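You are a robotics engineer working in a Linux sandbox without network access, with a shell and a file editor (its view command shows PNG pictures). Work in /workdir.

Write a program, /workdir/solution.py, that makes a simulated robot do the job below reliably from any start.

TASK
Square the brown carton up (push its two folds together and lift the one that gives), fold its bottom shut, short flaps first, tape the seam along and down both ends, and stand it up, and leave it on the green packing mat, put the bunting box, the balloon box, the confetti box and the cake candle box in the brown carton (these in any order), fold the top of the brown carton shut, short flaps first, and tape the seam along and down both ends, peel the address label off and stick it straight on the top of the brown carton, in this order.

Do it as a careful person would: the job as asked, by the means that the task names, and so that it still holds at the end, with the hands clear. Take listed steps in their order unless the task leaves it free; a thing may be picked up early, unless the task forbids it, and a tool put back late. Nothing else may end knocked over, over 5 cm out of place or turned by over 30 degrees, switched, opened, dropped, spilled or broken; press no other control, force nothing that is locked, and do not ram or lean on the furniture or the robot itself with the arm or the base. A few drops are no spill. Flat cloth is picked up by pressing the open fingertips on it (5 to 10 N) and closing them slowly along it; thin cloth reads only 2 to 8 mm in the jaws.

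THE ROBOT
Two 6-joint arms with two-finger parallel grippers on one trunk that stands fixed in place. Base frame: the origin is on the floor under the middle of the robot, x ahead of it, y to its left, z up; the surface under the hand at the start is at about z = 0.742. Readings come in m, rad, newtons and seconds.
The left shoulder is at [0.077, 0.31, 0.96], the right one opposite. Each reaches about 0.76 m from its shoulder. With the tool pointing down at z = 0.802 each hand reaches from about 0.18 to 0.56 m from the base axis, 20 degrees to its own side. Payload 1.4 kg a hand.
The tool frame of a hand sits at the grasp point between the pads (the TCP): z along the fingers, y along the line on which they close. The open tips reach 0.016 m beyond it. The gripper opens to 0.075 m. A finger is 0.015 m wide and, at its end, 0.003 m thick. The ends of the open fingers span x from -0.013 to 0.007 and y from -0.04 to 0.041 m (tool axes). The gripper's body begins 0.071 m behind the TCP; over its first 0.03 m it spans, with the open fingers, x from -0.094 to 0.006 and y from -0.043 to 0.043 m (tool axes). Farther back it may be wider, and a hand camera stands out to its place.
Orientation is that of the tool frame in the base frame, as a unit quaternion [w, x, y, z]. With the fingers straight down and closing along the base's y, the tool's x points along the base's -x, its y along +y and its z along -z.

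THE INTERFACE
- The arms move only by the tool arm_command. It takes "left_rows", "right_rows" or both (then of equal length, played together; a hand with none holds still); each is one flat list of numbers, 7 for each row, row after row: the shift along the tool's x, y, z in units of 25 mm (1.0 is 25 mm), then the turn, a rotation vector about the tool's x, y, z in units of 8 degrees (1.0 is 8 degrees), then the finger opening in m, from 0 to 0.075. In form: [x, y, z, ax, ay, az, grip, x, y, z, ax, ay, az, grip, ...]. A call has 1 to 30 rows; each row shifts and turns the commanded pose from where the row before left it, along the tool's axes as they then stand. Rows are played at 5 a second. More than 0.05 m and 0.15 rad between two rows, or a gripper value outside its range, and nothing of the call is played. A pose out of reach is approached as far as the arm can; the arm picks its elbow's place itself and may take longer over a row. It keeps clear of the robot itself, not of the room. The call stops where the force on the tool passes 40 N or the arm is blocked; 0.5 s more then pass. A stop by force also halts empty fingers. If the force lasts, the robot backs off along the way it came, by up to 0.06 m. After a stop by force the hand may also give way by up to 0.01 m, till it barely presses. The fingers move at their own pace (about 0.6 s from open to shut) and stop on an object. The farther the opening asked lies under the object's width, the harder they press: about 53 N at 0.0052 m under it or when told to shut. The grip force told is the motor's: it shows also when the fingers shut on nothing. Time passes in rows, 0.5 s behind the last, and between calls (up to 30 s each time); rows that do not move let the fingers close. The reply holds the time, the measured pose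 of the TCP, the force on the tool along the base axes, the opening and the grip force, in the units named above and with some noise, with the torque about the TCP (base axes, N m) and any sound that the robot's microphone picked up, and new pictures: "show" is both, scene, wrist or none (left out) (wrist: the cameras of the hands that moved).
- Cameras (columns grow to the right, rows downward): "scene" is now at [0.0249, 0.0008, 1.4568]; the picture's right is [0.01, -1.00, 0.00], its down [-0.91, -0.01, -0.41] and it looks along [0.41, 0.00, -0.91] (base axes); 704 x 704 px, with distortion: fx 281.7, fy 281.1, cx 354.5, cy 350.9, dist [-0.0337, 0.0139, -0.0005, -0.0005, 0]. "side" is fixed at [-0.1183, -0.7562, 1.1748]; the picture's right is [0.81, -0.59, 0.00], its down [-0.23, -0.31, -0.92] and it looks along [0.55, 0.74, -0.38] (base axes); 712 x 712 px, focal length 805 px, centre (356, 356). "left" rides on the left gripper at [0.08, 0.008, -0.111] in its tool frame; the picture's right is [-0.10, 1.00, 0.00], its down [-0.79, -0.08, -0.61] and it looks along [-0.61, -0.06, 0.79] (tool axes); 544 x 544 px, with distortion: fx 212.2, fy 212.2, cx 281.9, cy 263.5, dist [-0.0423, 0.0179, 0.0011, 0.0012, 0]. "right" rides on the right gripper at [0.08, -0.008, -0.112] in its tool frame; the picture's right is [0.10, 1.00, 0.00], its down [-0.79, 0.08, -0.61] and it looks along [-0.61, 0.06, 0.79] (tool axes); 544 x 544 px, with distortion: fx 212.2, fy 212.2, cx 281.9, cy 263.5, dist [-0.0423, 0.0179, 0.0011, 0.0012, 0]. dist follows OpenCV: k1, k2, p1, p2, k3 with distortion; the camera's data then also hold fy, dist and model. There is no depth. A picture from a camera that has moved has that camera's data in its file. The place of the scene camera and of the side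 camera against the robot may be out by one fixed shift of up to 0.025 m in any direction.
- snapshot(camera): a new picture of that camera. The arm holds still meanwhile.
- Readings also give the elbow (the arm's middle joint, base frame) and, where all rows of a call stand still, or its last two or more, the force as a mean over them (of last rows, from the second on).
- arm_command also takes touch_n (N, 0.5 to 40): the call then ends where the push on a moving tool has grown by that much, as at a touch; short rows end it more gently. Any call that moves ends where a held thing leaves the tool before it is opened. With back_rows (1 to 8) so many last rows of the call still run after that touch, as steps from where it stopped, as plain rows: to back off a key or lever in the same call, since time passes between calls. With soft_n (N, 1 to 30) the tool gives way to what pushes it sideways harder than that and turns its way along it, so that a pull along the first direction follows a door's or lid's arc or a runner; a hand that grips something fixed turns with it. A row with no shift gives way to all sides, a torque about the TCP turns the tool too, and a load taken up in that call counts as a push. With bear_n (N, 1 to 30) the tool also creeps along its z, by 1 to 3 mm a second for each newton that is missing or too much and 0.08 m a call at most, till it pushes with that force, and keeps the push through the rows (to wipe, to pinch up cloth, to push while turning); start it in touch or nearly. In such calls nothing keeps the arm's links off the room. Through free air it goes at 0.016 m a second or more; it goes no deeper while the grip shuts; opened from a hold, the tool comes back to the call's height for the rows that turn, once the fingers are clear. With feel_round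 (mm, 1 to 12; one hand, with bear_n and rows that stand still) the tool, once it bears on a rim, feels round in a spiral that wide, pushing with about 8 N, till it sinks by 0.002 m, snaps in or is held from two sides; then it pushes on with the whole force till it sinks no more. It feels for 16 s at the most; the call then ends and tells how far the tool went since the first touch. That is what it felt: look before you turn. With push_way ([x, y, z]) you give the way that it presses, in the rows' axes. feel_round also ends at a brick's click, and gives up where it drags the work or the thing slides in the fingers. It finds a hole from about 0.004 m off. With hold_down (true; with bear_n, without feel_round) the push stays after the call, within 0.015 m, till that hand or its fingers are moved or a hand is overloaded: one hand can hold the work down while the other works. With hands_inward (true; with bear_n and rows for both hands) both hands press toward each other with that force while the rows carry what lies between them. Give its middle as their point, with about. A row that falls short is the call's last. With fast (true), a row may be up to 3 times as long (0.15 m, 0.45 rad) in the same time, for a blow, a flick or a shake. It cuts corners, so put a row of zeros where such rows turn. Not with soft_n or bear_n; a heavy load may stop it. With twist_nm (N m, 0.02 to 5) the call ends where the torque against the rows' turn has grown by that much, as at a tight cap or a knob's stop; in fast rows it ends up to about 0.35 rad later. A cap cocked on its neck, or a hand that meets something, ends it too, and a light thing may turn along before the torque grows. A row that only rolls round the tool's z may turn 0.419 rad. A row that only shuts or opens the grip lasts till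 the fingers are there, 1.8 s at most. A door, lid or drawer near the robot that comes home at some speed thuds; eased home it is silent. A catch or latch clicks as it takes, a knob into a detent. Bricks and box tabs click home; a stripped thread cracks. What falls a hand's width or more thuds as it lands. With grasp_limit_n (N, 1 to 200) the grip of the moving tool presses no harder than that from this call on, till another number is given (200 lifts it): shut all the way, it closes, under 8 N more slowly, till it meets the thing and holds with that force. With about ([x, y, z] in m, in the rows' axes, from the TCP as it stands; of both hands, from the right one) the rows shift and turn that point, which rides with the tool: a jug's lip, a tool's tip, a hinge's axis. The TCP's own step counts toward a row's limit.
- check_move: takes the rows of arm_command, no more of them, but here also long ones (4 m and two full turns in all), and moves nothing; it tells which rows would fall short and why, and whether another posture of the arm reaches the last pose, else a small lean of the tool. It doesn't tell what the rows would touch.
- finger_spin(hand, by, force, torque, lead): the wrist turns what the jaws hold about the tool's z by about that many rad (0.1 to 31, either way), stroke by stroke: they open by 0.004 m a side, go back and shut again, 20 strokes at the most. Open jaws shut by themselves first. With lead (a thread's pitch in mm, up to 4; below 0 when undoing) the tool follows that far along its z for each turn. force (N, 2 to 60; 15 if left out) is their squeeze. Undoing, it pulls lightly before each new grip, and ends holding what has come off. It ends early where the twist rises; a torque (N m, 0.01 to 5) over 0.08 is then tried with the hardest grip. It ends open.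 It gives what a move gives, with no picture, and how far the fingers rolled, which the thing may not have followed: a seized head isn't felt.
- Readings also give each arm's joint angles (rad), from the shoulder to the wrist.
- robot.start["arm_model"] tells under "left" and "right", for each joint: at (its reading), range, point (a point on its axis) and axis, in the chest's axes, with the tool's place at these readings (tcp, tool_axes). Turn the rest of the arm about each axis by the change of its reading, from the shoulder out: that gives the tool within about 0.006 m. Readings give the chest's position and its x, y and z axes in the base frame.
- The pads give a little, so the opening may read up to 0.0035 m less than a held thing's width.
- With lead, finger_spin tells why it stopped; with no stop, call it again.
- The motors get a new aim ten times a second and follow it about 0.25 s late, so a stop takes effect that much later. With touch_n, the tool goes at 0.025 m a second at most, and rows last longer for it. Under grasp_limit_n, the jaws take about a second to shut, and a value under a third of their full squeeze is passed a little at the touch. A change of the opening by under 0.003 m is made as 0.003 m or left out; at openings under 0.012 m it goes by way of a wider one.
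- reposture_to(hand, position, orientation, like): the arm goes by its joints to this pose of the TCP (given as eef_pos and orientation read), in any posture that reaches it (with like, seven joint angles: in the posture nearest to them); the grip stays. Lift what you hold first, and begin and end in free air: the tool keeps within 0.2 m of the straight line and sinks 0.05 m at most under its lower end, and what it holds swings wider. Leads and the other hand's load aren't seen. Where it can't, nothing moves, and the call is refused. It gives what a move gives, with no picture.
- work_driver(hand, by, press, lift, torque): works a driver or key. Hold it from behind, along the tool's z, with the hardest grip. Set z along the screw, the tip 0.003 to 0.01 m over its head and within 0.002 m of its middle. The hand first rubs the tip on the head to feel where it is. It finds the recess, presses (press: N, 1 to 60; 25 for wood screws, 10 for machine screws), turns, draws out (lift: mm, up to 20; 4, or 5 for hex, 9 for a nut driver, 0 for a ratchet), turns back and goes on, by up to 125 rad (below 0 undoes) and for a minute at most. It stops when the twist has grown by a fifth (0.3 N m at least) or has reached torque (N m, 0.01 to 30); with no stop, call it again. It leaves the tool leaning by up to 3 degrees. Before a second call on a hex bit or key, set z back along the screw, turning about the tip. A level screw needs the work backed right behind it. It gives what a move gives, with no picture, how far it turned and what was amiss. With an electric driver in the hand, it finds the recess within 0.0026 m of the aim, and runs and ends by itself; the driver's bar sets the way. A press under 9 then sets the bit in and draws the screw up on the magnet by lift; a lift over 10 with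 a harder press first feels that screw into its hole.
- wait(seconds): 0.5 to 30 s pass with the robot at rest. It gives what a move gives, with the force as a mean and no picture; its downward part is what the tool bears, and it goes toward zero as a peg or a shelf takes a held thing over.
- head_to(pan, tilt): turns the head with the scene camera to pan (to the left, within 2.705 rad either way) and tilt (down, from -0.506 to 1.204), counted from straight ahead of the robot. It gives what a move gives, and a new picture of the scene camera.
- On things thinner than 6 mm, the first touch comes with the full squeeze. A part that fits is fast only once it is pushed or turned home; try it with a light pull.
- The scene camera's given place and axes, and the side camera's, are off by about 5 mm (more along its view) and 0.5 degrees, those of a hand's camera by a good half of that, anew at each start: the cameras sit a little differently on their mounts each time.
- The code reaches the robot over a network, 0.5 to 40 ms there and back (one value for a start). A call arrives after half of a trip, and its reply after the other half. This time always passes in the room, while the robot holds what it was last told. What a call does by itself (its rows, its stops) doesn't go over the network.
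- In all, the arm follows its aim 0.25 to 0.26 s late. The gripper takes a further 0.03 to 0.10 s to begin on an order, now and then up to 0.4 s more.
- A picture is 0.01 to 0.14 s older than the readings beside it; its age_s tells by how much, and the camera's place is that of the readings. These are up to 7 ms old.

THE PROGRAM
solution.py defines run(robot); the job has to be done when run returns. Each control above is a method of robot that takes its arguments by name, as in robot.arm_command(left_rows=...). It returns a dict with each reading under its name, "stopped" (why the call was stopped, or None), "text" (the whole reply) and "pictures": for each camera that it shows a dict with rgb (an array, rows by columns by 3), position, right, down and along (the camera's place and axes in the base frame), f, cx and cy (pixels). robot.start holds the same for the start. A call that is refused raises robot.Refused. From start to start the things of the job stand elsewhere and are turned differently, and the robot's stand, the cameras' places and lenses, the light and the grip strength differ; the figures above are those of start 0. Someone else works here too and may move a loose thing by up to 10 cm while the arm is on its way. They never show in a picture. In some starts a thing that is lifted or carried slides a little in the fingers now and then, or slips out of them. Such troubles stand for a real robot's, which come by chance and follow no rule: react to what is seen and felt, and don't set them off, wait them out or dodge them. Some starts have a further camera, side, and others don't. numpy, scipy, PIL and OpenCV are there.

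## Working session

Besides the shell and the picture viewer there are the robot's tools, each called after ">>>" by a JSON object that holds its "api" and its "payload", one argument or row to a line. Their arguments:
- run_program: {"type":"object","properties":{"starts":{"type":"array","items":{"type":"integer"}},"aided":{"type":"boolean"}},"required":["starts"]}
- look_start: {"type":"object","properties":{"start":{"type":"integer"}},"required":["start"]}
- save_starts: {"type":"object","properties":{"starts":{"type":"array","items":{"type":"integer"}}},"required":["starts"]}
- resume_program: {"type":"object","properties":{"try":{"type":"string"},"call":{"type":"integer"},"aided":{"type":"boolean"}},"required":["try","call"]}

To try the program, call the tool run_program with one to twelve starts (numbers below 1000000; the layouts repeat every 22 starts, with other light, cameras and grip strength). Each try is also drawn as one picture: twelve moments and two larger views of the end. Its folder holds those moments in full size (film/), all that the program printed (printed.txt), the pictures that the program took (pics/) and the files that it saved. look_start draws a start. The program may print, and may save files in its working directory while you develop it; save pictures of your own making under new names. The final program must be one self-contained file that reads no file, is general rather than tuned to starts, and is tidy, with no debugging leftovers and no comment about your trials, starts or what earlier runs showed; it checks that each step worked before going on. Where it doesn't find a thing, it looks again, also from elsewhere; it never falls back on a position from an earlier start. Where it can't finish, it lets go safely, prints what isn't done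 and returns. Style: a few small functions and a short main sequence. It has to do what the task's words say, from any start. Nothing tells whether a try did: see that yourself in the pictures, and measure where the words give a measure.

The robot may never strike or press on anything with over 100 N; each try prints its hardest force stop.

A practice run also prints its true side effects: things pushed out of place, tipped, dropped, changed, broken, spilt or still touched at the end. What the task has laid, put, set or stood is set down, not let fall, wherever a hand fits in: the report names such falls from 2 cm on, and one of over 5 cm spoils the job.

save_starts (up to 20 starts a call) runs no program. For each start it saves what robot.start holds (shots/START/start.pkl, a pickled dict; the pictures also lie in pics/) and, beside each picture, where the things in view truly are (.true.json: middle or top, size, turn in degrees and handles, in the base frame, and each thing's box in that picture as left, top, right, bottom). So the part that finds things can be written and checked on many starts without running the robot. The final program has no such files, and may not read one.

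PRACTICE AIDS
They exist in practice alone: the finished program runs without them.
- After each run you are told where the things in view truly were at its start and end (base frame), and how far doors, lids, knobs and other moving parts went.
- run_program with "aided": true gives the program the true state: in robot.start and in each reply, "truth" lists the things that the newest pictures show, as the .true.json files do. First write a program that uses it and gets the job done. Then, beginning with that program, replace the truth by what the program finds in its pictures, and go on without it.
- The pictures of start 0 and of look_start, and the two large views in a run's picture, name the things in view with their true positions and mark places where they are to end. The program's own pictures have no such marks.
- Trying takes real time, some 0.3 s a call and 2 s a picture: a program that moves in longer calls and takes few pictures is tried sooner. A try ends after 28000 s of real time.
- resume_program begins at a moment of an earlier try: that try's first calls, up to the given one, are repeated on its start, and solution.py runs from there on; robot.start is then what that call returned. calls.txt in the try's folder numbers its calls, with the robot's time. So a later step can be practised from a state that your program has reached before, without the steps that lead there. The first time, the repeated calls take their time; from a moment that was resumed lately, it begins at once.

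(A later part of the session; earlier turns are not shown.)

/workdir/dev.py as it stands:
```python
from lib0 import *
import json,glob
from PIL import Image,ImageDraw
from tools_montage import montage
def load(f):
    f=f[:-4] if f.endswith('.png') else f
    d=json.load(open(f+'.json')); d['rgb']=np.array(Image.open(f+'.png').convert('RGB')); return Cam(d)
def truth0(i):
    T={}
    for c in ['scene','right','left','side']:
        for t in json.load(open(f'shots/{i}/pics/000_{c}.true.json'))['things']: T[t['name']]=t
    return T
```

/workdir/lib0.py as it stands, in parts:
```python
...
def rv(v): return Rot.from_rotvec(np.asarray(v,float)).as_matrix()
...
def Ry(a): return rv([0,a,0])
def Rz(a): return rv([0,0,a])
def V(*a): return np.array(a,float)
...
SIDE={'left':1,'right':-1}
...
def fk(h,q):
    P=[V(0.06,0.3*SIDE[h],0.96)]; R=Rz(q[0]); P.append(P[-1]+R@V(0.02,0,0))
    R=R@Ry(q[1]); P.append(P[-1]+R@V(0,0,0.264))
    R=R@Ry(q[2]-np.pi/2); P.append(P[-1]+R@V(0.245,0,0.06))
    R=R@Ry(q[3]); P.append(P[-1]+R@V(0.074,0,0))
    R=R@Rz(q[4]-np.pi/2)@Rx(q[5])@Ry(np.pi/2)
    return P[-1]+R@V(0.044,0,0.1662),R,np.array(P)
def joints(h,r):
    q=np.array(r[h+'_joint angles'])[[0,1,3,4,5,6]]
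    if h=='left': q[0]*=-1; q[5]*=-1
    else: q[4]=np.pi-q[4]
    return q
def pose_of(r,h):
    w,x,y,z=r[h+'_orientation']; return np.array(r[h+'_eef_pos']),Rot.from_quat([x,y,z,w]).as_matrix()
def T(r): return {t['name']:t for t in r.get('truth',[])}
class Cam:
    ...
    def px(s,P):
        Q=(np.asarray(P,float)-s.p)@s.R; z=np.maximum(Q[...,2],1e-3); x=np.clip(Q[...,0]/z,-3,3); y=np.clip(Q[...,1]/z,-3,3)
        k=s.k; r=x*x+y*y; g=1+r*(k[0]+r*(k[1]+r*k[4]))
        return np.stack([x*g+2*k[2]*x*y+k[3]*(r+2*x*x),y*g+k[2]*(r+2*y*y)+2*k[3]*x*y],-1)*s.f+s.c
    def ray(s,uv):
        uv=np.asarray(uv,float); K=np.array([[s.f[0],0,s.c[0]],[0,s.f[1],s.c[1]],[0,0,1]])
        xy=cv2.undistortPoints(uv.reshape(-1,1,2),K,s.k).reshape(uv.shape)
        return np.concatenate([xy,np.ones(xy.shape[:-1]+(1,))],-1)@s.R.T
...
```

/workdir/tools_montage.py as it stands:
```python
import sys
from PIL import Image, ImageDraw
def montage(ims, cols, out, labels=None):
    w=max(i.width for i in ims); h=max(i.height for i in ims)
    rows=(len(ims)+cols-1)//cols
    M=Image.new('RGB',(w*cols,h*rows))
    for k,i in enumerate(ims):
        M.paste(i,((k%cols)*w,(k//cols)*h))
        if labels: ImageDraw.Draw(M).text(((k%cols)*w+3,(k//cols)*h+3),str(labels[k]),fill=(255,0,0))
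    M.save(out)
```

>>> {"api": "run_program", "payload": {
  "starts": [7]
}}

```text
start 7: the program ran to its end; ended at 155 s after 87 calls; force stops 2, the hardest at 42 N; side effects: none; picture: runs/005_start7/film.png
truly, at the start (base frame, m): brown carton middle [0.454, 0.11, 0.744], turned -88.0 degrees; green packing mat top [0.435, 0.05, 0.742], turned -90.0 degrees; bunting box middle [0.458, 0.515, 0.755], turned 44.0 degrees; brown carton inside top [0.41, 0.109, 0.82], turned -88.0 degrees; balloon box middle [0.323, -0.36, 0.758], turned -169.0 degrees; confetti box middle [0.325, -0.263, 0.757], turned -109.0 degrees; cake candle box middle [0.379, 0.318, 0.751], turned 25.0 degrees; address label middle [0.562, 0.345, 0.816], turned -98.0 degrees; brown carton back bottom flap middle [0.37, -0.042, 0.753], turned to 0.0 degrees (shut 90.0, open 0.0); brown carton left bottom flap middle [0.369, 0.138, 0.75], turned to 0.0 degrees (shut 90.0, open 0.0); brown carton right bottom flap middle [0.374, -0.072, 0.746], turned to -0.0 degrees (shut 90.0, open 0.0); brown carton front bottom flap middle [0.366, 0.107, 0.744], turned to 0.0 degrees (shut 90.0, open 0.0); brown carton left wall middle [0.454, 0.14, 0.75], turned to 2.0 degrees (shut 90.0, open 0.0); brown carton back wall middle [0.459, -0.04, 0.753], turned to 178.0 degrees (shut 90.0, open 0.0); brown carton left top flap middle [0.539, 0.142, 0.75], turned to 0.0 degrees (shut 90.0, open 0.0); label feeder middle [0.588, 0.341, 0.777], turned -98.0 degrees
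truly, at the end (base frame, m): brown carton middle [0.453, 0.102, 0.744], turned -86.0 degrees; green packing mat top [0.435, 0.05, 0.742], turned -90.0 degrees; bunting box middle [0.458, 0.515, 0.755], turned 44.0 degrees; brown carton inside top [0.409, 0.098, 0.821], turned -86.0 degrees; balloon box middle [0.323, -0.36, 0.758], turned -169.0 degrees; confetti box middle [0.325, -0.263, 0.757], turned -109.0 degrees; cake candle box middle [0.379, 0.318, 0.751], turned 25.0 degrees; address label middle [0.562, 0.345, 0.816], turned -98.0 degrees
truly, parts that move: brown carton back bottom flap turns from 90 (shut) to 0 (open) degrees: 0 at the start, 0 to 0 on the way, 0 at the end; brown carton left bottom flap turns from 90 (shut) to 0 (open) degrees: 0 at the start, 0 to 0 on the way, 0 at the end; brown carton right bottom flap turns from 90 (shut) to 0 (open) degrees: -0 at the start, -0 to -0 on the way, 0 at the end; brown carton front bottom flap turns from 90 (shut) to 0 (open) degrees: 0 at the start, 0 to 0 on the way, -0 at the end; brown carton left wall turns from 90 (shut) to 0 (open) degrees: 2 at the start, 2 to 2 on the way, 2 at the end; brown carton back wall turns from 90 (shut) to 0 (open) degrees: 178 at the start, 178 to 178 on the way, 178 at the end; brown carton left top flap turns from 90 (shut) to 0 (open) degrees: 0 at the start, 0 to 0 on the way, 0 at the end; brown carton front top flap turns from 90 (shut) to 0 (open) degrees: 0 at the start, 0 to 0 on the way, 0 at the end
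8 -0.0011 -0.0015] [-0.2629  0.3504 -0.1834] None [1.1, -0.4, -0.1] 92.5
left  err [0.0006 0.0025 0.0004] [0.2351 0.0252 0.9553] None [-2.1, -0.1, 0.4] 94.1
left  err [ 0.002  -0.0024 -0.0009] [-0.4584  0.2292  0.    ] None [1.3, 0.7, 1.3] 96.0
left  err [-0.0003  0.0033  0.0006] [ 0.2292 -0.1146 -0.2292] None [-1.2, -0.8, -0.4] 97.9
right  err [-0.0031  0.0001  0.0003] [0.5622 0.0744 0.2851] None [-0.1, -2.4, 0.4] 101.0
right  err [ 0.0029 -0.0002  0.0019] [-0.5399 -0.4357 -0.7738] None [1.3, 0.0, 0.4] 103.0
right  err [-0.0007  0.0011 -0.0024] [ 0.2111  0.4941 -0.0904] None [1.0, 0.7, 0.5] 106.5
right  err [ 0.0009 -0.0014  0.0007] [-0.5375  0.1076  0.2157] None [0.9, 0.7, 0.5] 108.5
right  err [0.0003 0.0006 0.0005] [-0.0625 -0.7307  0.9161] None [-2.1, 0.0, 0.1] 112.2
right  err [-0.0016 -0.0001  0.0043] [0.561  0.547  0.0263] None [-1.0, 0.1, -0.1] 114.0
right  err [ 0.0008  0.0008 -0.0024] [ 0.1986  0.4127 -0.8666] None [0.1, 1.5, -0.3] 116.7
right  err [ 0.0024 -0.0002  0.0007] [-0.2952 -0.673  -0.2097] None [-0.4, -0.4, 0.6] 118.9
right  err [-0.0011 -0.0006 -0.0006] [0.4606 0.3409 0.8824] None [-1.2, -1.2, 0.5] 121.4
right  err [ 0.0001 -0.0007 -0.0008] [-0.7938 -0.0569 -0.6049] None [0.6, 0.8, -0.6] 123.7
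right  err [-0.0001 -0.0004  0.0003] [ 0.3089 -0.4471  0.4594] None [-0.8, -0.7, -0.1] 125.1
right  err [-0.0002 -0.0006 -0.0005] [-0.3489  0.3971  0.1836] None [0.7, 0.3, 0.4] 128.2
right  err [0.0009 0.002  0.0011] [ 0.7271 -0.0089 -0.7429] None [-0.5, -1.1, -0.4] 130.8
right  err [-0.0006 -0.0022 -0.0007] [-0.2083  0.177   0.5886] None [-0.2, -2.7, -0.4] 132.1
right  err [-0.0003 -0.0013 -0.0011] [-0.3814 -0.4482 -0.3197] None [1.3, 1.3, -1.0] 133.3
right  err [0.0009 0.0017 0.0019] [0.174  0.0148 0.3692] None [-1.2, -1.3, 0.1] 135.2
right  err [-0.0008  0.0009 -0.0016] [ 0.1941  0.5812 -0.9244] None [1.2, 1.3, 0.4] 137.0
right  err [-0.0003  0.0027  0.0018] [ 0.095  -0.2881  0.3317] None [-2.6, -0.4, -0.9] 140.5
right  err [ 0.0011 -0.0029 -0.0012] [-0.627   0.1869  0.6932] None [1.4, -0.2, -0.1] 143.0
right  err [0.     0.0028 0.0007] [ 0.4654 -0.382  -0.7904] None [-1.6, -0.7, 0.5] 144.7
right  err [0.0014 0.0003 0.0009] [0.1895 0.2576 0.9151] None [-1.8, -0.9, -0.6] 146.0
right  err [-0.0012 -0.0021  0.0004] [-0.4726 -0.1287 -0.7912] None [0.4, -0.3, 0.4] 148.9
right  err [ 0.0004  0.0005 -0.0012] [0.3438 0.1146 0.573 ] None [0.6, -0.3, 0.0] 152.1
right  err [-0.0024  0.      0.0017] [-0.4584  0.1146 -0.4584] None [-1.0, 1.8, -0.6] 154.1
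```

```bash
cd /workdir; cut -c1-200 runs/005*/printed.txt | head -62
```

```text
right  err [ 0.0006  0.0001 -0.0002] [-0.1146  0.1146 -0.3438] None [-1.1, -0.3, -1.7] 3.2
left  err [ 0.0003 -0.0001  0.001 ] [ 0.1146  0.1146 -0.1146] None [-1.4, 0.3, -0.1] 4.7
[0.329, 0.2198, 0.7808] [-0.002, 0.002, 1.0, 0.001] [0.8, 1.0, 0.0]
[0.3278, 0.2197, 0.78] [-0.003, 0.003, 1.0, 0.001] [1.3, -0.1, 0.2]
[0.3269, 0.2196, 0.7802] [-0.003, 0.003, 1.0, 0.001] [-0.4, -0.7, -0.9]
[0.3254, 0.22, 0.7802] [-0.003, 0.002, 1.0, 0.001] [1.8, 0.1, -0.6]
[0.3244, 0.2201, 0.7797] [-0.003, 0.003, 1.0, 0.001] [1.3, -0.2, -0.7]
[0.3228, 0.2207, 0.7802] [-0.003, 0.002, 1.0, 0.001] [0.0, 0.1, -0.1]
[0.3219, 0.221, 0.7796] [-0.003, 0.002, 1.0, 0.001] [1.0, -0.2, -1.3]
[0.3213, 0.2208, 0.7792] [-0.003, 0.003, 1.0, 0.001] [1.4, -0.2, -0.6]
[0.3203, 0.221, 0.7793] [-0.003, 0.003, 1.0, 0.001] [1.2, 0.1, -1.1]
[0.319, 0.2213, 0.7795] [-0.003, 0.002, 1.0, 0.001] [0.9, 0.3, 0.2]
[0.319, 0.2207, 0.7765] [-0.001, 0.003, 1.0, 0.0] [-0.27, 0.26, 0.6] None
[0.3192, 0.2208, 0.7725] [-0.001, 0.002, 1.0, 0.001] [-0.14, 0.35, 0.77] None
[0.3188, 0.2201, 0.7692] [-0.001, 0.003, 1.0, 0.0] [0.08, -0.05, 0.65] None
[0.3197, 0.2203, 0.7648] [-0.001, 0.002, 1.0, 0.001] [-0.33, 0.13, 0.52] None
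[0.3197, 0.2204, 0.7605] [-0.001, 0.002, 1.0, 0.001] [-0.12, 0.32, 0.54] None
[0.3199, 0.2204, 0.7577] [-0.002, 0.002, 1.0, 0.001] [-0.59, 0.22, 5.73] None
[0.3195, 0.2203, 0.757] [-0.003, 0.002, 1.0, 0.001] [1.45, 0.8, 18.59] None
[0.3177, 0.2211, 0.7559] [-0.009, 0.002, 1.0, 0.002] [2.14, 0.72, 27.95] None
[0.3151, 0.2216, 0.7534] [-0.015, 0.002, 1.0, 0.003] [2.91, 0.4, 32.14] None
[0.3169, 0.2223, 0.757] [-0.012, 0.004, 1.0, 0.006] [3.21, 0.69, 40.7] stopped in row 3 (left hand): the force on the tool passed its limit at 42 N (the readings are from after the stop); the commande
[0.3149, 0.2228, 0.7562] [-0.017, 0.004, 1.0, 0.006] [2.44, 0.63, 25.52] None
[0.3128, 0.2235, 0.7539] [-0.022, 0.003, 1.0, 0.008] [2.5, 1.15, 30.43] None
[0.3166, 0.2229, 0.7572] [-0.017, 0.004, 1.0, 0.007] [2.81, 1.64, 39.6] stopped in row 3 (left hand): the force on the tool passed its limit at 41 N (the readings are from after the stop); the command
[0.3145, 0.2239, 0.756] [-0.023, 0.004, 1.0, 0.008] [2.88, 0.2, 25.79] None
zero [0.3145, 0.2239, 0.756] [-0.023, 0.004, 1.0, 0.008] [2.88, 0.55, 25.67] None
zero [0.3145, 0.2239, 0.756] [-0.023, 0.004, 1.0, 0.008] [2.87, 0.41, 25.37] None
other [0.3145, 0.2239, 0.756] [-0.023, 0.004, 1.0, 0.008] [2.9, 0.5, 25.5] None
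[0.316, 0.223, 0.7568] [-0.019, 0.004, 1.0, 0.007] [4.08, 0.53, 18.06] None
[0.3171, 0.2227, 0.7576] [-0.017, 0.004, 1.0, 0.006] [3.58, -0.36, 9.53] None
[0.3129, 0.2237, 0.76] [-0.025, 0.005, 1.0, 0.008] [0.71, -0.32, -0.64] None
[0.3133, 0.2228, 0.7645] [-0.025, 0.005, 1.0, 0.009] [0.14, 0.1, -1.09] None
[0.3128, 0.2232, 0.7679] [-0.025, 0.005, 1.0, 0.009] [-0.22, -0.19, -1.0] None
[0.3133, 0.2237, 0.7721] [-0.025, 0.005, 1.0, 0.009] [0.18, 0.47, -1.11] None
left  err [-0.0014  0.0003 -0.0008] [ 0.2292  0.1146 -0.2292] None [-0.6, -0.4, -0.3] 37.6
clock: 39.5
left_eef_pos: [0.3302, 0.2202, 0.7578]
left_orientation: [0.001, 0.001, 1.0, 0.001]
left_contact_force: [2.0, 0.3, 3.4]
left_wrist_torque: [0.01, 0.03, -0.03]
left_opening: 0.0
left_finger_force: 0.2
left_joint angles: [0.25, 0.541, 0.0, 2.112, 0.487, 1.573, 0.248]
left_elbow: [0.2111, 0.2609, 1.1859]
right_eef_pos: [0.251, -0.52, 0.9965]
right_orientation: [-0.001, 0.003, 1.0, -0.001]
right_contact_force: [-0.2, -0.5, 0.0]
right_wrist_torque: [-0.02, 0.03, -0.03]
right_opening: 0.075
right_finger_force: 0.0
right_joint angles: [-0.752, 0.192, 0.0, 1.55, 1.4, 1.574, -0.747]
right_elbow: [0.1109, -0.348, 1.2192]
left joints allow a turn about the tool's z of: [2.443, -1.745]
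chest position: [0.0001, -0.0001, 0.96]
chest axes: [[1.0, 0.0, 0.0], [0.0, 1.0, 0.0], [0.0, 0.0, 1.0]]
head pan, tilt: [0.086, 1.059]
stops so far: 2, the hardest at 42 N
stopped in row 7 (left hand): the force on the tool changed by as much as was asked; the commanded pose now lies on the row's line, as far along as the tool got
left  err [ 0.0005  0.0016 -0.0012] [0.1146 0.2292 0.2292] None [0.0, -0.4, -1.1] 40.8
left  err [-0.0021 -0.0024  0.0024] [-0.6495  0.0261  0.4064] None [-1.1, 1.4, 0.0] 43.3
left  err [0.0026 0.0024 0.0018] [ 0.9043 -0.4857 -0.7498] None [-2.5, 0.5, -1.2] 45.3
```

```bash
cd /workdir; cat > vis0.py <<'E'
from scipy.optimize import least_squares
import copy
def balance(rgb):
    a=rgb.astype(np.float32); s=a[::4,::4].reshape(-1,3); m=s.mean(1)
    s=s[(s.max(1)-s.min(1)<0.33*m)&(s.max(1)<250)]; s=s[s.mean(1)>=np.percentile(s.mean(1),70)]
    return a/np.median(s,0)
def sample(img,uv):
    sh=uv.shape[:-1]; u=uv.reshape(sh[0],-1,2).astype(np.float32)
    return cv2.remap(img,u[...,0],u[...,1],cv2.INTER_LINEAR,borderMode=cv2.BORDER_CONSTANT,borderValue=(np.nan,)*4).reshape(sh+img.shape[2:])
def mat_green(a):
    r,g,b=a[...,0],a[...,1],a[...,2]
    return (g>1.2*r)&(g>0.98*b)&(b>0.92*r)&(g>0.14)&(g<0.75)
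def mat_model(step=0.0125):
    P=[];N=[];K=[]
    for y in np.arange(-4,5)*0.05:
        for x in np.arange(-0.1375,0.14,step):
            if abs((x+0.025+0.025)%0.05-0.025)>0.006: P.append((x,y));N.append((0,1));K.append(0)
    for x in np.arange(-2.5,3)*0.05:
        for y in np.arange(-0.1875,0.19,step):
            if abs((y+0.025)%0.05-0.025)>0.006: P.append((x,y));N.append((1,0));K.append(0)
    for s in (1,-1):
        for x in np.arange(-0.15,0.151,step): P.append((x,s*0.22));N.append((0,s));K.append(1)
        for y in np.arange(-0.2125,0.213,step): P.append((s*0.16,y));N.append((s,0));K.append(1)
    z=np.zeros((len(P),1))
    return np.hstack([P,z]),np.hstack([N,z]),np.array(K)
MP,MN,MK=mat_model()
def moved(cam,x,piv):
    c=copy.copy(cam); R=rv(x[3:6]); c.R=R@cam.R; c.p=piv+R@(cam.p-piv)+x[:3]; return c
def fit_mat(cam,mat,piv,sig=(0.01,4*deg),coarse=True):
    a=balance(cam.rgb); G=mat_green(cv2.blur(a,(3,3))).astype(np.float32); L=np.ascontiguousarray(a[...,0]); x=np.zeros(6)
    if coarse:
        Wt=((a.min(2)>0.7)).astype(np.uint8); Wt=cv2.erode(Wt,np.ones((7,7),np.uint8))
        g=np.argwhere(cv2.erode(G,np.ones((3,3)))[::5,::5]>0)[:,::-1]*5.; w=np.argwhere(Wt[::5,::5]>0)[:,::-1]*5.
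        if len(g)<50: return None
        def near(u):
            d=cam.ray(u); d=d[d[:,2]<-0.3]; P=cam.p+d*((mat[2]-cam.p[2])/d[:,2:])-mat
            return d[(abs(P[:,0])<0.24)&(abs(P[:,1])<0.3)]
        g,w=near(g),near(w); d=np.vstack([g,w]); sg=np.r_[np.ones(len(g)),-np.ones(len(w))]
        def res(x):
            c=moved(cam,x,piv); e=d@rv(x[3:]).T; P=c.p+e*((mat[2]-c.p[2])/e[:,2:])-mat
            return np.r_[np.maximum(0,sg*np.maximum(abs(P[:,0])-0.16,abs(P[:,1])-0.22)+0.003)/0.008,x[:3]/sig[0]*2,x[3:]/sig[1]*2]
        x=least_squares(res,x,loss='cauchy',x_scale=[.01]*3+[.05]*3,max_nfev=25).x
    for w in (0.018,0.012,0.007,0.005):
        c=moved(cam,x,piv); t=np.arange(-w-0.006,w+0.00601,0.0005)
        uv=c.px(mat+MP[:,None]+MN[:,None]*t[:,None]); l=cv2.blur(sample(L,uv),(3,1)); g=sample(G,uv)
        k=12; mid=l[:,k:-k]; lo,hi=l[:,:-2*k],l[:,2*k:]; gl,gh=g[:,:-2*k]>0.5,g[:,2*k:]>0.5
        ridge=(mid-np.maximum(lo,hi))*(gl&gh); edge=(l[:,k+2:-k+2]-l[:,k-2:-k-2])*(gl&(hi>0.6))*1.5
        s=np.nan_to_num(np.where(MK[:,None]==0,ridge,edge)); s=cv2.blur(s,(3,1)); j=s.argmax(1); i=np.arange(len(j))
        scale=np.linalg.norm(uv[:,-1]-uv[:,0],axis=1)/(t[-1]-t[0])
        ok=(s[i,j]>0.06)&(j>0)&(j<s.shape[1]-1)&((mat+MP-c.p)@c.R[:,2]>0.04)
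        if ok.sum()<25: return None
        i,j=i[ok],j[ok]; a0,a1,a2=s[i,j-1],s[i,j],s[i,j+1]; tt=t[j+k]+0.0005*0.5*(a0-a2)/np.minimum(a0-2*a1+a2,-1e-6)
        d=(mat+MP[i]+MN[i]*tt[:,None]-c.p)@c.R
        def res(x):
            c=moved(cam,x,piv); e=d@c.R.T; P=c.p+e*((mat[2]-c.p[2])/e[:,2:])-mat
            return np.r_[((P-MP[i])*MN[i]).sum(1)*np.minimum(scale[i],1200)/(w*100),x[:3]/sig[0],x[3:]/sig[1]]
        o=least_squares(res,x,loss='cauchy',x_scale=[.01]*3+[.05]*3); x=o.x
    e=o.fun[:-6]*w*100; cov=np.linalg.inv(o.jac.T@o.jac)
    return x,len(i),np.median(abs(e)),np.sqrt(np.diag(cov))
E
echo "exec(open('/workdir/vis0.py').read())" >> dev.py
cat > a1.py <<'E'
from dev import *
import sys
log=pickle.load(open(glob.glob(sys.argv[1]+'/log.pkl')[0],'rb')); mat=np.array(eval(sys.argv[2]))
D=[]
for r in log:
    for h,d in r.get('pictures',{}).items():
        c=Cam(d); piv=pose_of(r,h)[0] if h in SIDE else c.p
        o=fit_mat(c,mat,piv)
        if o is None: print(h,None); continue
        x,n,e,sd=o
        print(h[0],piv.round(2),'dp',(x[:3]*1000).round(1),'dr',(x[3:]/deg).round(1),n,round(e,2),(sd[:3].max()*1000).round(1),(sd[3:].max()/deg).round(2), joints(h,r).round(2) if h in SIDE else '')
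        if h in SIDE and e<0.4: D.append((h,joints(h,r),x,sd))
pickle.dump(D,open(sys.argv[3],'wb'))
E
time python3 a1.py runs/005_start7 [0.435,0.05,0.742] D7.pkl
```

```text
l [0.37 0.11 0.85] dp [-1.3 -5.2 -0.3] dr [-1.1 -1.4 -0.5] 68 0.1 0.3 0.11 [-0.68  0.53  1.71  0.84  1.7   0.67]
l [0.42 0.27 0.97] dp [ 1.5 -2.5  0. ] dr [-0.  -2.6 -0.9] 145 0.19 0.9 0.18 [-0.06  0.51  1.2   1.41  1.38  0.47]
l [0.4  0.03 0.85] dp [-2.1 -4.3  0.3] dr [-0.8 -1.  -1.1] 65 0.08 0.6 0.12 [-0.77  0.69  1.4   0.96  2.06 -1.08]
l [0.35 0.28 0.89] dp [-1.2 -4.8  4. ] dr [-0.4 -2.2 -0.4] 78 0.19 0.9 0.26 [-0.3  -0.14  2.4   0.49  1.75  1.14]
l [0.3  0.09 0.85] dp [-0.5 -5.2 -2.5] dr [-1.  -1.2 -0.4] 102 0.19 0.5 0.14 [-0.87  0.42  1.85  1.01  2.11 -1.5 ]
l [0.41 0.17 0.86] dp [ 0.6 -0.5 -1.3] dr [-0.8 -2.5 -0.7] 75 0.1 0.5 0.14 [-0.2   0.7   1.43  1.32  1.46 -1.74]
l [0.39 0.16 0.91] dp [ 0.4 -4.6 -1.4] dr [-0.9 -1.8 -0.5] 139 0.13 0.4 0.12 [-0.48  0.51  1.45  1.17  1.73  0.03]
l [0.41 0.25 0.85] dp [-2.2  1.7  1.4] dr [ 0.6 -2.6 -1.1] 85 0.1 0.5 0.21 [ 0.18  0.42  2.    0.64  1.11 -1.23]
l [0.32 0.16 0.95] dp [-0.7 -1.7  3.9] dr [-0.8 -2.1 -1.1] 103 0.07 0.5 0.11 [-0.34 -0.21  2.2   0.77  1.57 -1.39]
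l [0.33 0.19 0.84] dp [ 0.5 -4.   1.7] dr [-0.7 -2.4  0.1] 103 0.18 0.3 0.1 [-0.32  0.21  2.17  0.64  1.26  0.82]
l [0.37 0.28 0.84] dp [-0.3 -2.8  5.6] dr [ 0.4 -2.4 -0.6] 132 0.21 0.4 0.11 [0.03 0.   2.47 0.21 1.19 1.  ]
l [0.44 0.23 0.89] dp [ 2.3 -3.8 -1.3] dr [-1.  -2.1 -0.8] 144 0.18 0.5 0.13 [-0.26  0.73  1.21  1.29  1.61  0.67]
l [0.34 0.23 0.88] dp [ 0.9 -0.8  0.7] dr [ 0.2 -2.6 -1.6] 136 0.11 0.4 0.12 [-0.05  0.24  2.01  0.82  1.3  -0.3 ]
l [0.51 0.22 0.88] dp [ 1.1 -3.7 -2. ] dr [-1.1 -2.  -0.4] 106 0.14 0.4 0.14 [-0.27  0.9   0.94  1.38  1.57  1.42]
l [0.39 0.25 0.91] dp [ 3.3 -4.1 -0.9] dr [-0.6 -2.8 -0.6] 147 0.16 0.5 0.11 [-0.13  0.44  1.56  1.3   1.28  1.42]
l [0.37 0.2  0.92] dp [ 1.3 -1.9 -1.8] dr [-0.3 -3.  -0.9] 132 0.17 0.7 0.21 [-0.08  0.46  1.59  1.19  1.09  0.17]
l [0.42 0.19 0.89] dp [-1.3 -6.1 -3.9] dr [-1.7 -1.3 -0.1] 91 0.07 0.6 0.16 [-0.55  0.69  1.4   1.26  1.96  1.03]
l [0.37 0.23 0.88] dp [-1.1 -6.4  2.5] dr [-0.5 -1.7 -0.8] 97 0.17 0.5 0.17 [-0.44  0.12  2.17  0.61  1.76  1.13]
l [0.37 0.22 0.84] dp [-1.1 -3.7  6.5] dr [ 0.3 -2.5 -0.8] 121 0.19 0.2 0.13 [-0.2  -0.02  2.53  0.05  1.29  0.95]
l [0.4  0.22 0.94] dp [ 1.1  0.5 -0.7] dr [-0.3 -2.6 -1.1] 106 0.1 0.6 0.14 [-0.05  0.46  1.47  1.27  1.37 -0.72]
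l [0.41 0.23 0.97] dp [-1.5  1.2  2. ] dr [-0.  -2.3 -1.1] 103 0.12 1.2 0.26 [ 0.04  0.21  1.72  1.08  1.32 -1.45]
l [0.46 0.15 0.89] dp [ 0.3  0.7 -1.8] dr [-0.5 -2.9 -0.5] 100 0.12 0.5 0.12 [-0.12  0.85  1.09  1.35  1.18 -0.97]
r [ 0.39 -0.04  0.87] dp [-2.3 -2.2  2.8] dr [ 1.3  1.  -1.1] 39 0.12 1.4 0.5 [0.72 0.52 1.59 0.96 1.19 1.85]
r [ 0.37 -0.14  0.87] dp [-0.6 -3.6  7.4] dr [ 1.2  0.8 -1.5] 117 0.09 0.4 0.08 [0.26 0.3  2.01 0.57 1.89 0.74]
r [ 0.37 -0.11  0.93] dp [-1.3 -1.4  1.3] dr [ 1.   1.5 -2. ] 86 0.1 1.7 0.4 [ 0.72  0.52  1.39  1.27  1.38 -0.81]
r [ 0.38 -0.17  0.87] dp [-3.5 -4.4  4.1] dr [ 1.8  1.4 -0.5] 112 0.15 0.5 0.1 [ 0.23  0.05  2.33  0.26  2.09 -0.99]
r [ 0.37 -0.14  0.88] dp [ 1.8 -3.1  9.8] dr [ 1.5  0.3 -1.3] 157 0.11 0.5 0.07 [0.16 0.43 1.85 0.83 2.1  0.78]
r [ 0.38 -0.03  0.85] dp [ 0.3 -4.8  5.6] dr [ 1.1  1.4 -0.9] 64 0.16 0.5 0.19 [0.52 0.45 1.9  0.56 1.77 1.84]
r [ 0.33 -0.01  0.89] dp [-3.2 -2.  -1.8] dr [ 0.8  1.2 -1.3] 105 0.18 0.3 0.09 [0.96 0.45 1.64 0.89 1.03 0.98]
r [ 0.32 -0.12  0.88] dp [-2.8 -4.9  4.4] dr [ 1.5  1.  -1.1] 144 0.08 0.4 0.08 [ 0.42  0.04  2.26  0.41  2.01 -0.23]
r [ 0.31 -0.05  0.84] dp [ 0.2 -0.3 -1.3] dr [ 0.7  0.7 -2.3] 52 0.09 0.5 0.26 [0.86 0.7  1.46 1.23 1.13 1.23]
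r [ 0.32 -0.06  0.84] dp [-4.4 -4.4  0. ] dr [ 0.9  1.3 -0.9] 125 0.16 0.3 0.09 [0.85 0.28 2.11 0.38 1.31 0.02]
r [ 0.36 -0.09  0.86] dp [-2.6 -1.6  2.1] dr [ 1.1  0.6 -1.3] 121 0.1 0.3 0.15 [0.67 0.53 1.65 0.88 1.41 0.2 ]
r [ 0.35 -0.11  0.86] dp [-1.1 -0.4  4.7] dr [ 0.9  1.1 -1. ] 48 0.11 0.8 0.31 [0.47 0.24 2.04 0.72 1.53 1.69]
r [ 0.42 -0.06  0.92] dp [-1.  -2.1  2.7] dr [ 1.2  0.8 -1.9] 112 0.11 0.4 0.11 [0.6  0.77 0.98 1.32 1.46 0.46]
r [0.35 0.01 0.86] dp [-2.8 -2.5 -2.7] dr [ 0.9  1.2 -1.4] 83 0.13 0.2 0.09 [0.98 0.83 1.18 1.19 0.99 0.8 ]
r [0.32 0.03 0.87] dp [-3.2 -2.6 -1.6] dr [ 0.3  1.2 -1.2] 130 0.15 0.2 0.08 [0.95 0.64 1.42 0.96 1.24 0.8 ]
r [ 0.4 -0.   0.9] dp [ 3.3 -3.1  3.8] dr [ 0.7  0.8 -1.8] 128 0.11 0.4 0.09 [0.57 0.84 0.99 1.35 1.74 1.19]
r [ 0.33 -0.03  0.9 ] dp [-3.7 -2.6  1.7] dr [ 0.9  1.4 -0.9] 135 0.12 0.3 0.09 [0.78 0.22 1.91 0.65 1.37 0.94]
r [ 0.44 -0.12  0.92] dp [-1.7 -2.5  2.1] dr [ 1.6  1.5 -1.4] 124 0.13 1.0 0.21 [ 0.52  0.55  1.35  1.14  1.62 -1.26]
r [ 0.41 -0.2   0.93] dp [-2.3 -2.3  6.5] dr [ 1.9  0.5 -1.2] 149 0.14 1.3 0.14 [ 0.14  0.36  1.6   1.    1.92 -0.27]
r [ 0.33 -0.1   0.88] dp [-0.7 -1.8  4.2] dr [ 1.7  1.  -2.2] 88 0.08 0.6 0.18 [ 0.6   0.54  1.53  1.16  1.69 -0.33]
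r [ 0.34 -0.02  0.91] dp [-0.6 -1.2  2.1] dr [ 1.1  0.9 -1.5] 132 0.1 0.4 0.1 [0.78 0.76 1.09 1.37 1.49 0.33]
r [ 0.44 -0.15  0.94] dp [-0.  -4.5  5.2] dr [ 1.7  1.1 -1.7] 145 0.15 0.8 0.15 [ 0.3   0.51  1.32  1.29  1.98 -1.47]
s [ 0.04 -0.    1.47] dp [-3.4  1.7 -6. ] dr [-0.3  0.1  0.1] 168 0.14 3.6 0.25 
real	0m2.625s
user	0m4.388s
sys	0m0.212s
```

```bash
cd /workdir; cat > a2.py <<'E'
from dev import *
import sys
D=pickle.load(open(sys.argv[1],'rb'))
def axes(h,q):
    p,R,P=fk(h,q); y=Rz(q[0])@V(0,1,0); A=[V(0,0,1),y,y,y,Rz(q[0])@Ry(q[1]+q[2]-np.pi/2+q[3])@V(0,0,1),R[:,2]]
    return p,R,np.vstack([P,P[-1:]]),np.array(A)
def design(h,q,terms):
    p,R,P,A=axes(h,q); J=np.vstack([np.cross(A,p-P).T,A.T])
    cols=[J]
    masses=[((P[1]+P[2])/2,1.0,1),((P[2]+P[3])/2,0.9,2),(P[4],0.5,3),(P[4]+R[:,2]*0.06,0.8,5)]
    tau=np.array([sum(np.cross(c-P[i],V(0,0,-9.8*m))@A[i] for c,m,k in masses if k>=i) for i in range(6)])
    if 'cam' in terms:
        c=R@V(0.08,0,-0.111); M=np.zeros((6,6)); M[:3,:3]=R; M[3:,3:]=R; M[:3,3:]=np.cross(R.T,-c).T; cols.append(M)
    if 'sag' in terms: cols.append((J*tau)[:,1:5]*0.2)
    if 'lash' in terms: cols.append((J*np.tanh(tau/0.1))[:,3:5])
    if 'gain' in terms: cols.append(J*(q-V(0,.5,1.5,1,1.57,0)))
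    if 'base' in terms:
        M=np.zeros((6,6)); M[:3,:3]=np.eye(3); M[3:,3:]=np.eye(3); M[:3,3:]=np.cross(np.eye(3),p-P[0]).T; cols.append(M)
    return np.hstack(cols)
for terms in ([],['cam'],['cam','sag'],['cam','sag','lash'],['cam','gain'],['cam','sag','base'],['cam','sag','gain']):
  for h in SIDE:
    X=np.vstack([design(h,q,terms) for hh,q,x,sd in D if hh==h]); y=np.concatenate([x for hh,q,x,sd in D if hh==h]); w=np.tile([1000]*3+[3/deg]*3,len(y)//6)
    b=np.linalg.lstsq(np.vstack([X*w[:,None],np.eye(X.shape[1])*20]),np.r_[y*w,np.zeros(X.shape[1])],rcond=None)[0]; e=(y-X@b).reshape(-1,6)
    print(terms,h,(e[:,:3].std(0)*1000).round(1),(e[:,3:].std(0)/deg).round(2),(b*1000).round(0))
E
python3 a2.py D7.pkl
```

```text
[] left [1.  2.2 2.4] [0.29 0.25 0.37] [ -6. -26.  34. -46.  -3.   9.]
[] right [1.8 1.7 2.1] [0.31 0.27 0.26] [-16.  -9.   3.   9.  29.  12.]
['cam'] left [1.4 1.3 2.1] [0.27 0.28 0.37] [ -6. -22.  41. -55.  -4.   5.  -1.   0.  -3.  -2.  -2.   5.]
['cam'] right [0.8 0.8 1.6] [0.23 0.2  0.27] [-19.   4.   6.  -2.  32.   5.   1.   1.  -5.   2.  -7.   5.]
['cam', 'sag'] left [1.  1.3 0.9] [0.33 0.34 0.36] [ -6. -54.  44. -50.  -3.   5.  -1.   0.  -1.  -2.  -1.   5.  18.  -4.  46.  96.]
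['cam', 'sag'] right [0.8 0.8 1.4] [0.22 0.18 0.27] [-18. -11.   0.   0.  31.   5.   1.   1.  -5.   1.  -7.   5.   9.   4.  59.  -4.]
['cam', 'sag', 'lash'] left [0.9 1.3 0.9] [0.36 0.3  0.36] [ -6. -56.  44. -48.  -4.   5.  -1.   0.  -0.  -1.  -1.   5.  19.  -5.  25.  12.   3.   5.]
['cam', 'sag', 'lash'] right [0.8 0.8 1.4] [0.22 0.18 0.27] [-18. -11.   0.   0.  31.   5.   1.   1.  -5.   1.  -7.   5.   9.   4.  55.  -6.   0.   0.]
['cam', 'gain'] left [0.9 1.  1. ] [0.31 0.29 0.36] [ -4. -31.  48. -52.  -4.   5.  -2.  -0.  -1.  -2.  -0.   5.   6.   8. -15. -20.  -8.  -3.]
['cam', 'gain'] right [0.8 0.7 1.5] [0.23 0.18 0.24] [-17.   4.   6.  -1.  31.   5.   1.   1.  -5.   1.  -7.   5.  -2.   5.  -5. -12.   0.  -2.]
['cam', 'sag', 'base'] left [0.7 0.5 0.5] [0.2  0.14 0.36] [  2.  -6.  14. -41.  -8.   9.  -2.   1.   0.  -1.  -1.   9.   6.  -8.  59.  45.  -8.  -2.   1.   4. -10.   2.]
['cam', 'sag', 'base'] right [0.6 0.5 0.6] [0.21 0.16 0.27] [ -7.   2.  -3.   1.  42.   8.   1.   1.  -5.   0.  -6.   8.   3.   7.  53.  23.   1.  -2.  -0.  -9. -12.  -7.]
['cam', 'sag', 'gain'] left [0.7 0.9 0.9] [0.31 0.29 0.35] [ -4.   4.  57. -55.  -4.   5.  -2.  -0.  -1.  -3.  -0.   5. -24.  -9.  81.   1.   5.  34. -18. -10.  -7.  -3.]
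['cam', 'sag', 'gain'] right [0.8 0.7 1.4] [0.23 0.18 0.24] [-17.  18. -13.  -0.  31.   5.   1.   1.  -5.   1.  -7.   5. -10.  20.  30.  -2.  -1.  21.  -2.  -6.  -0.  -2.]
```

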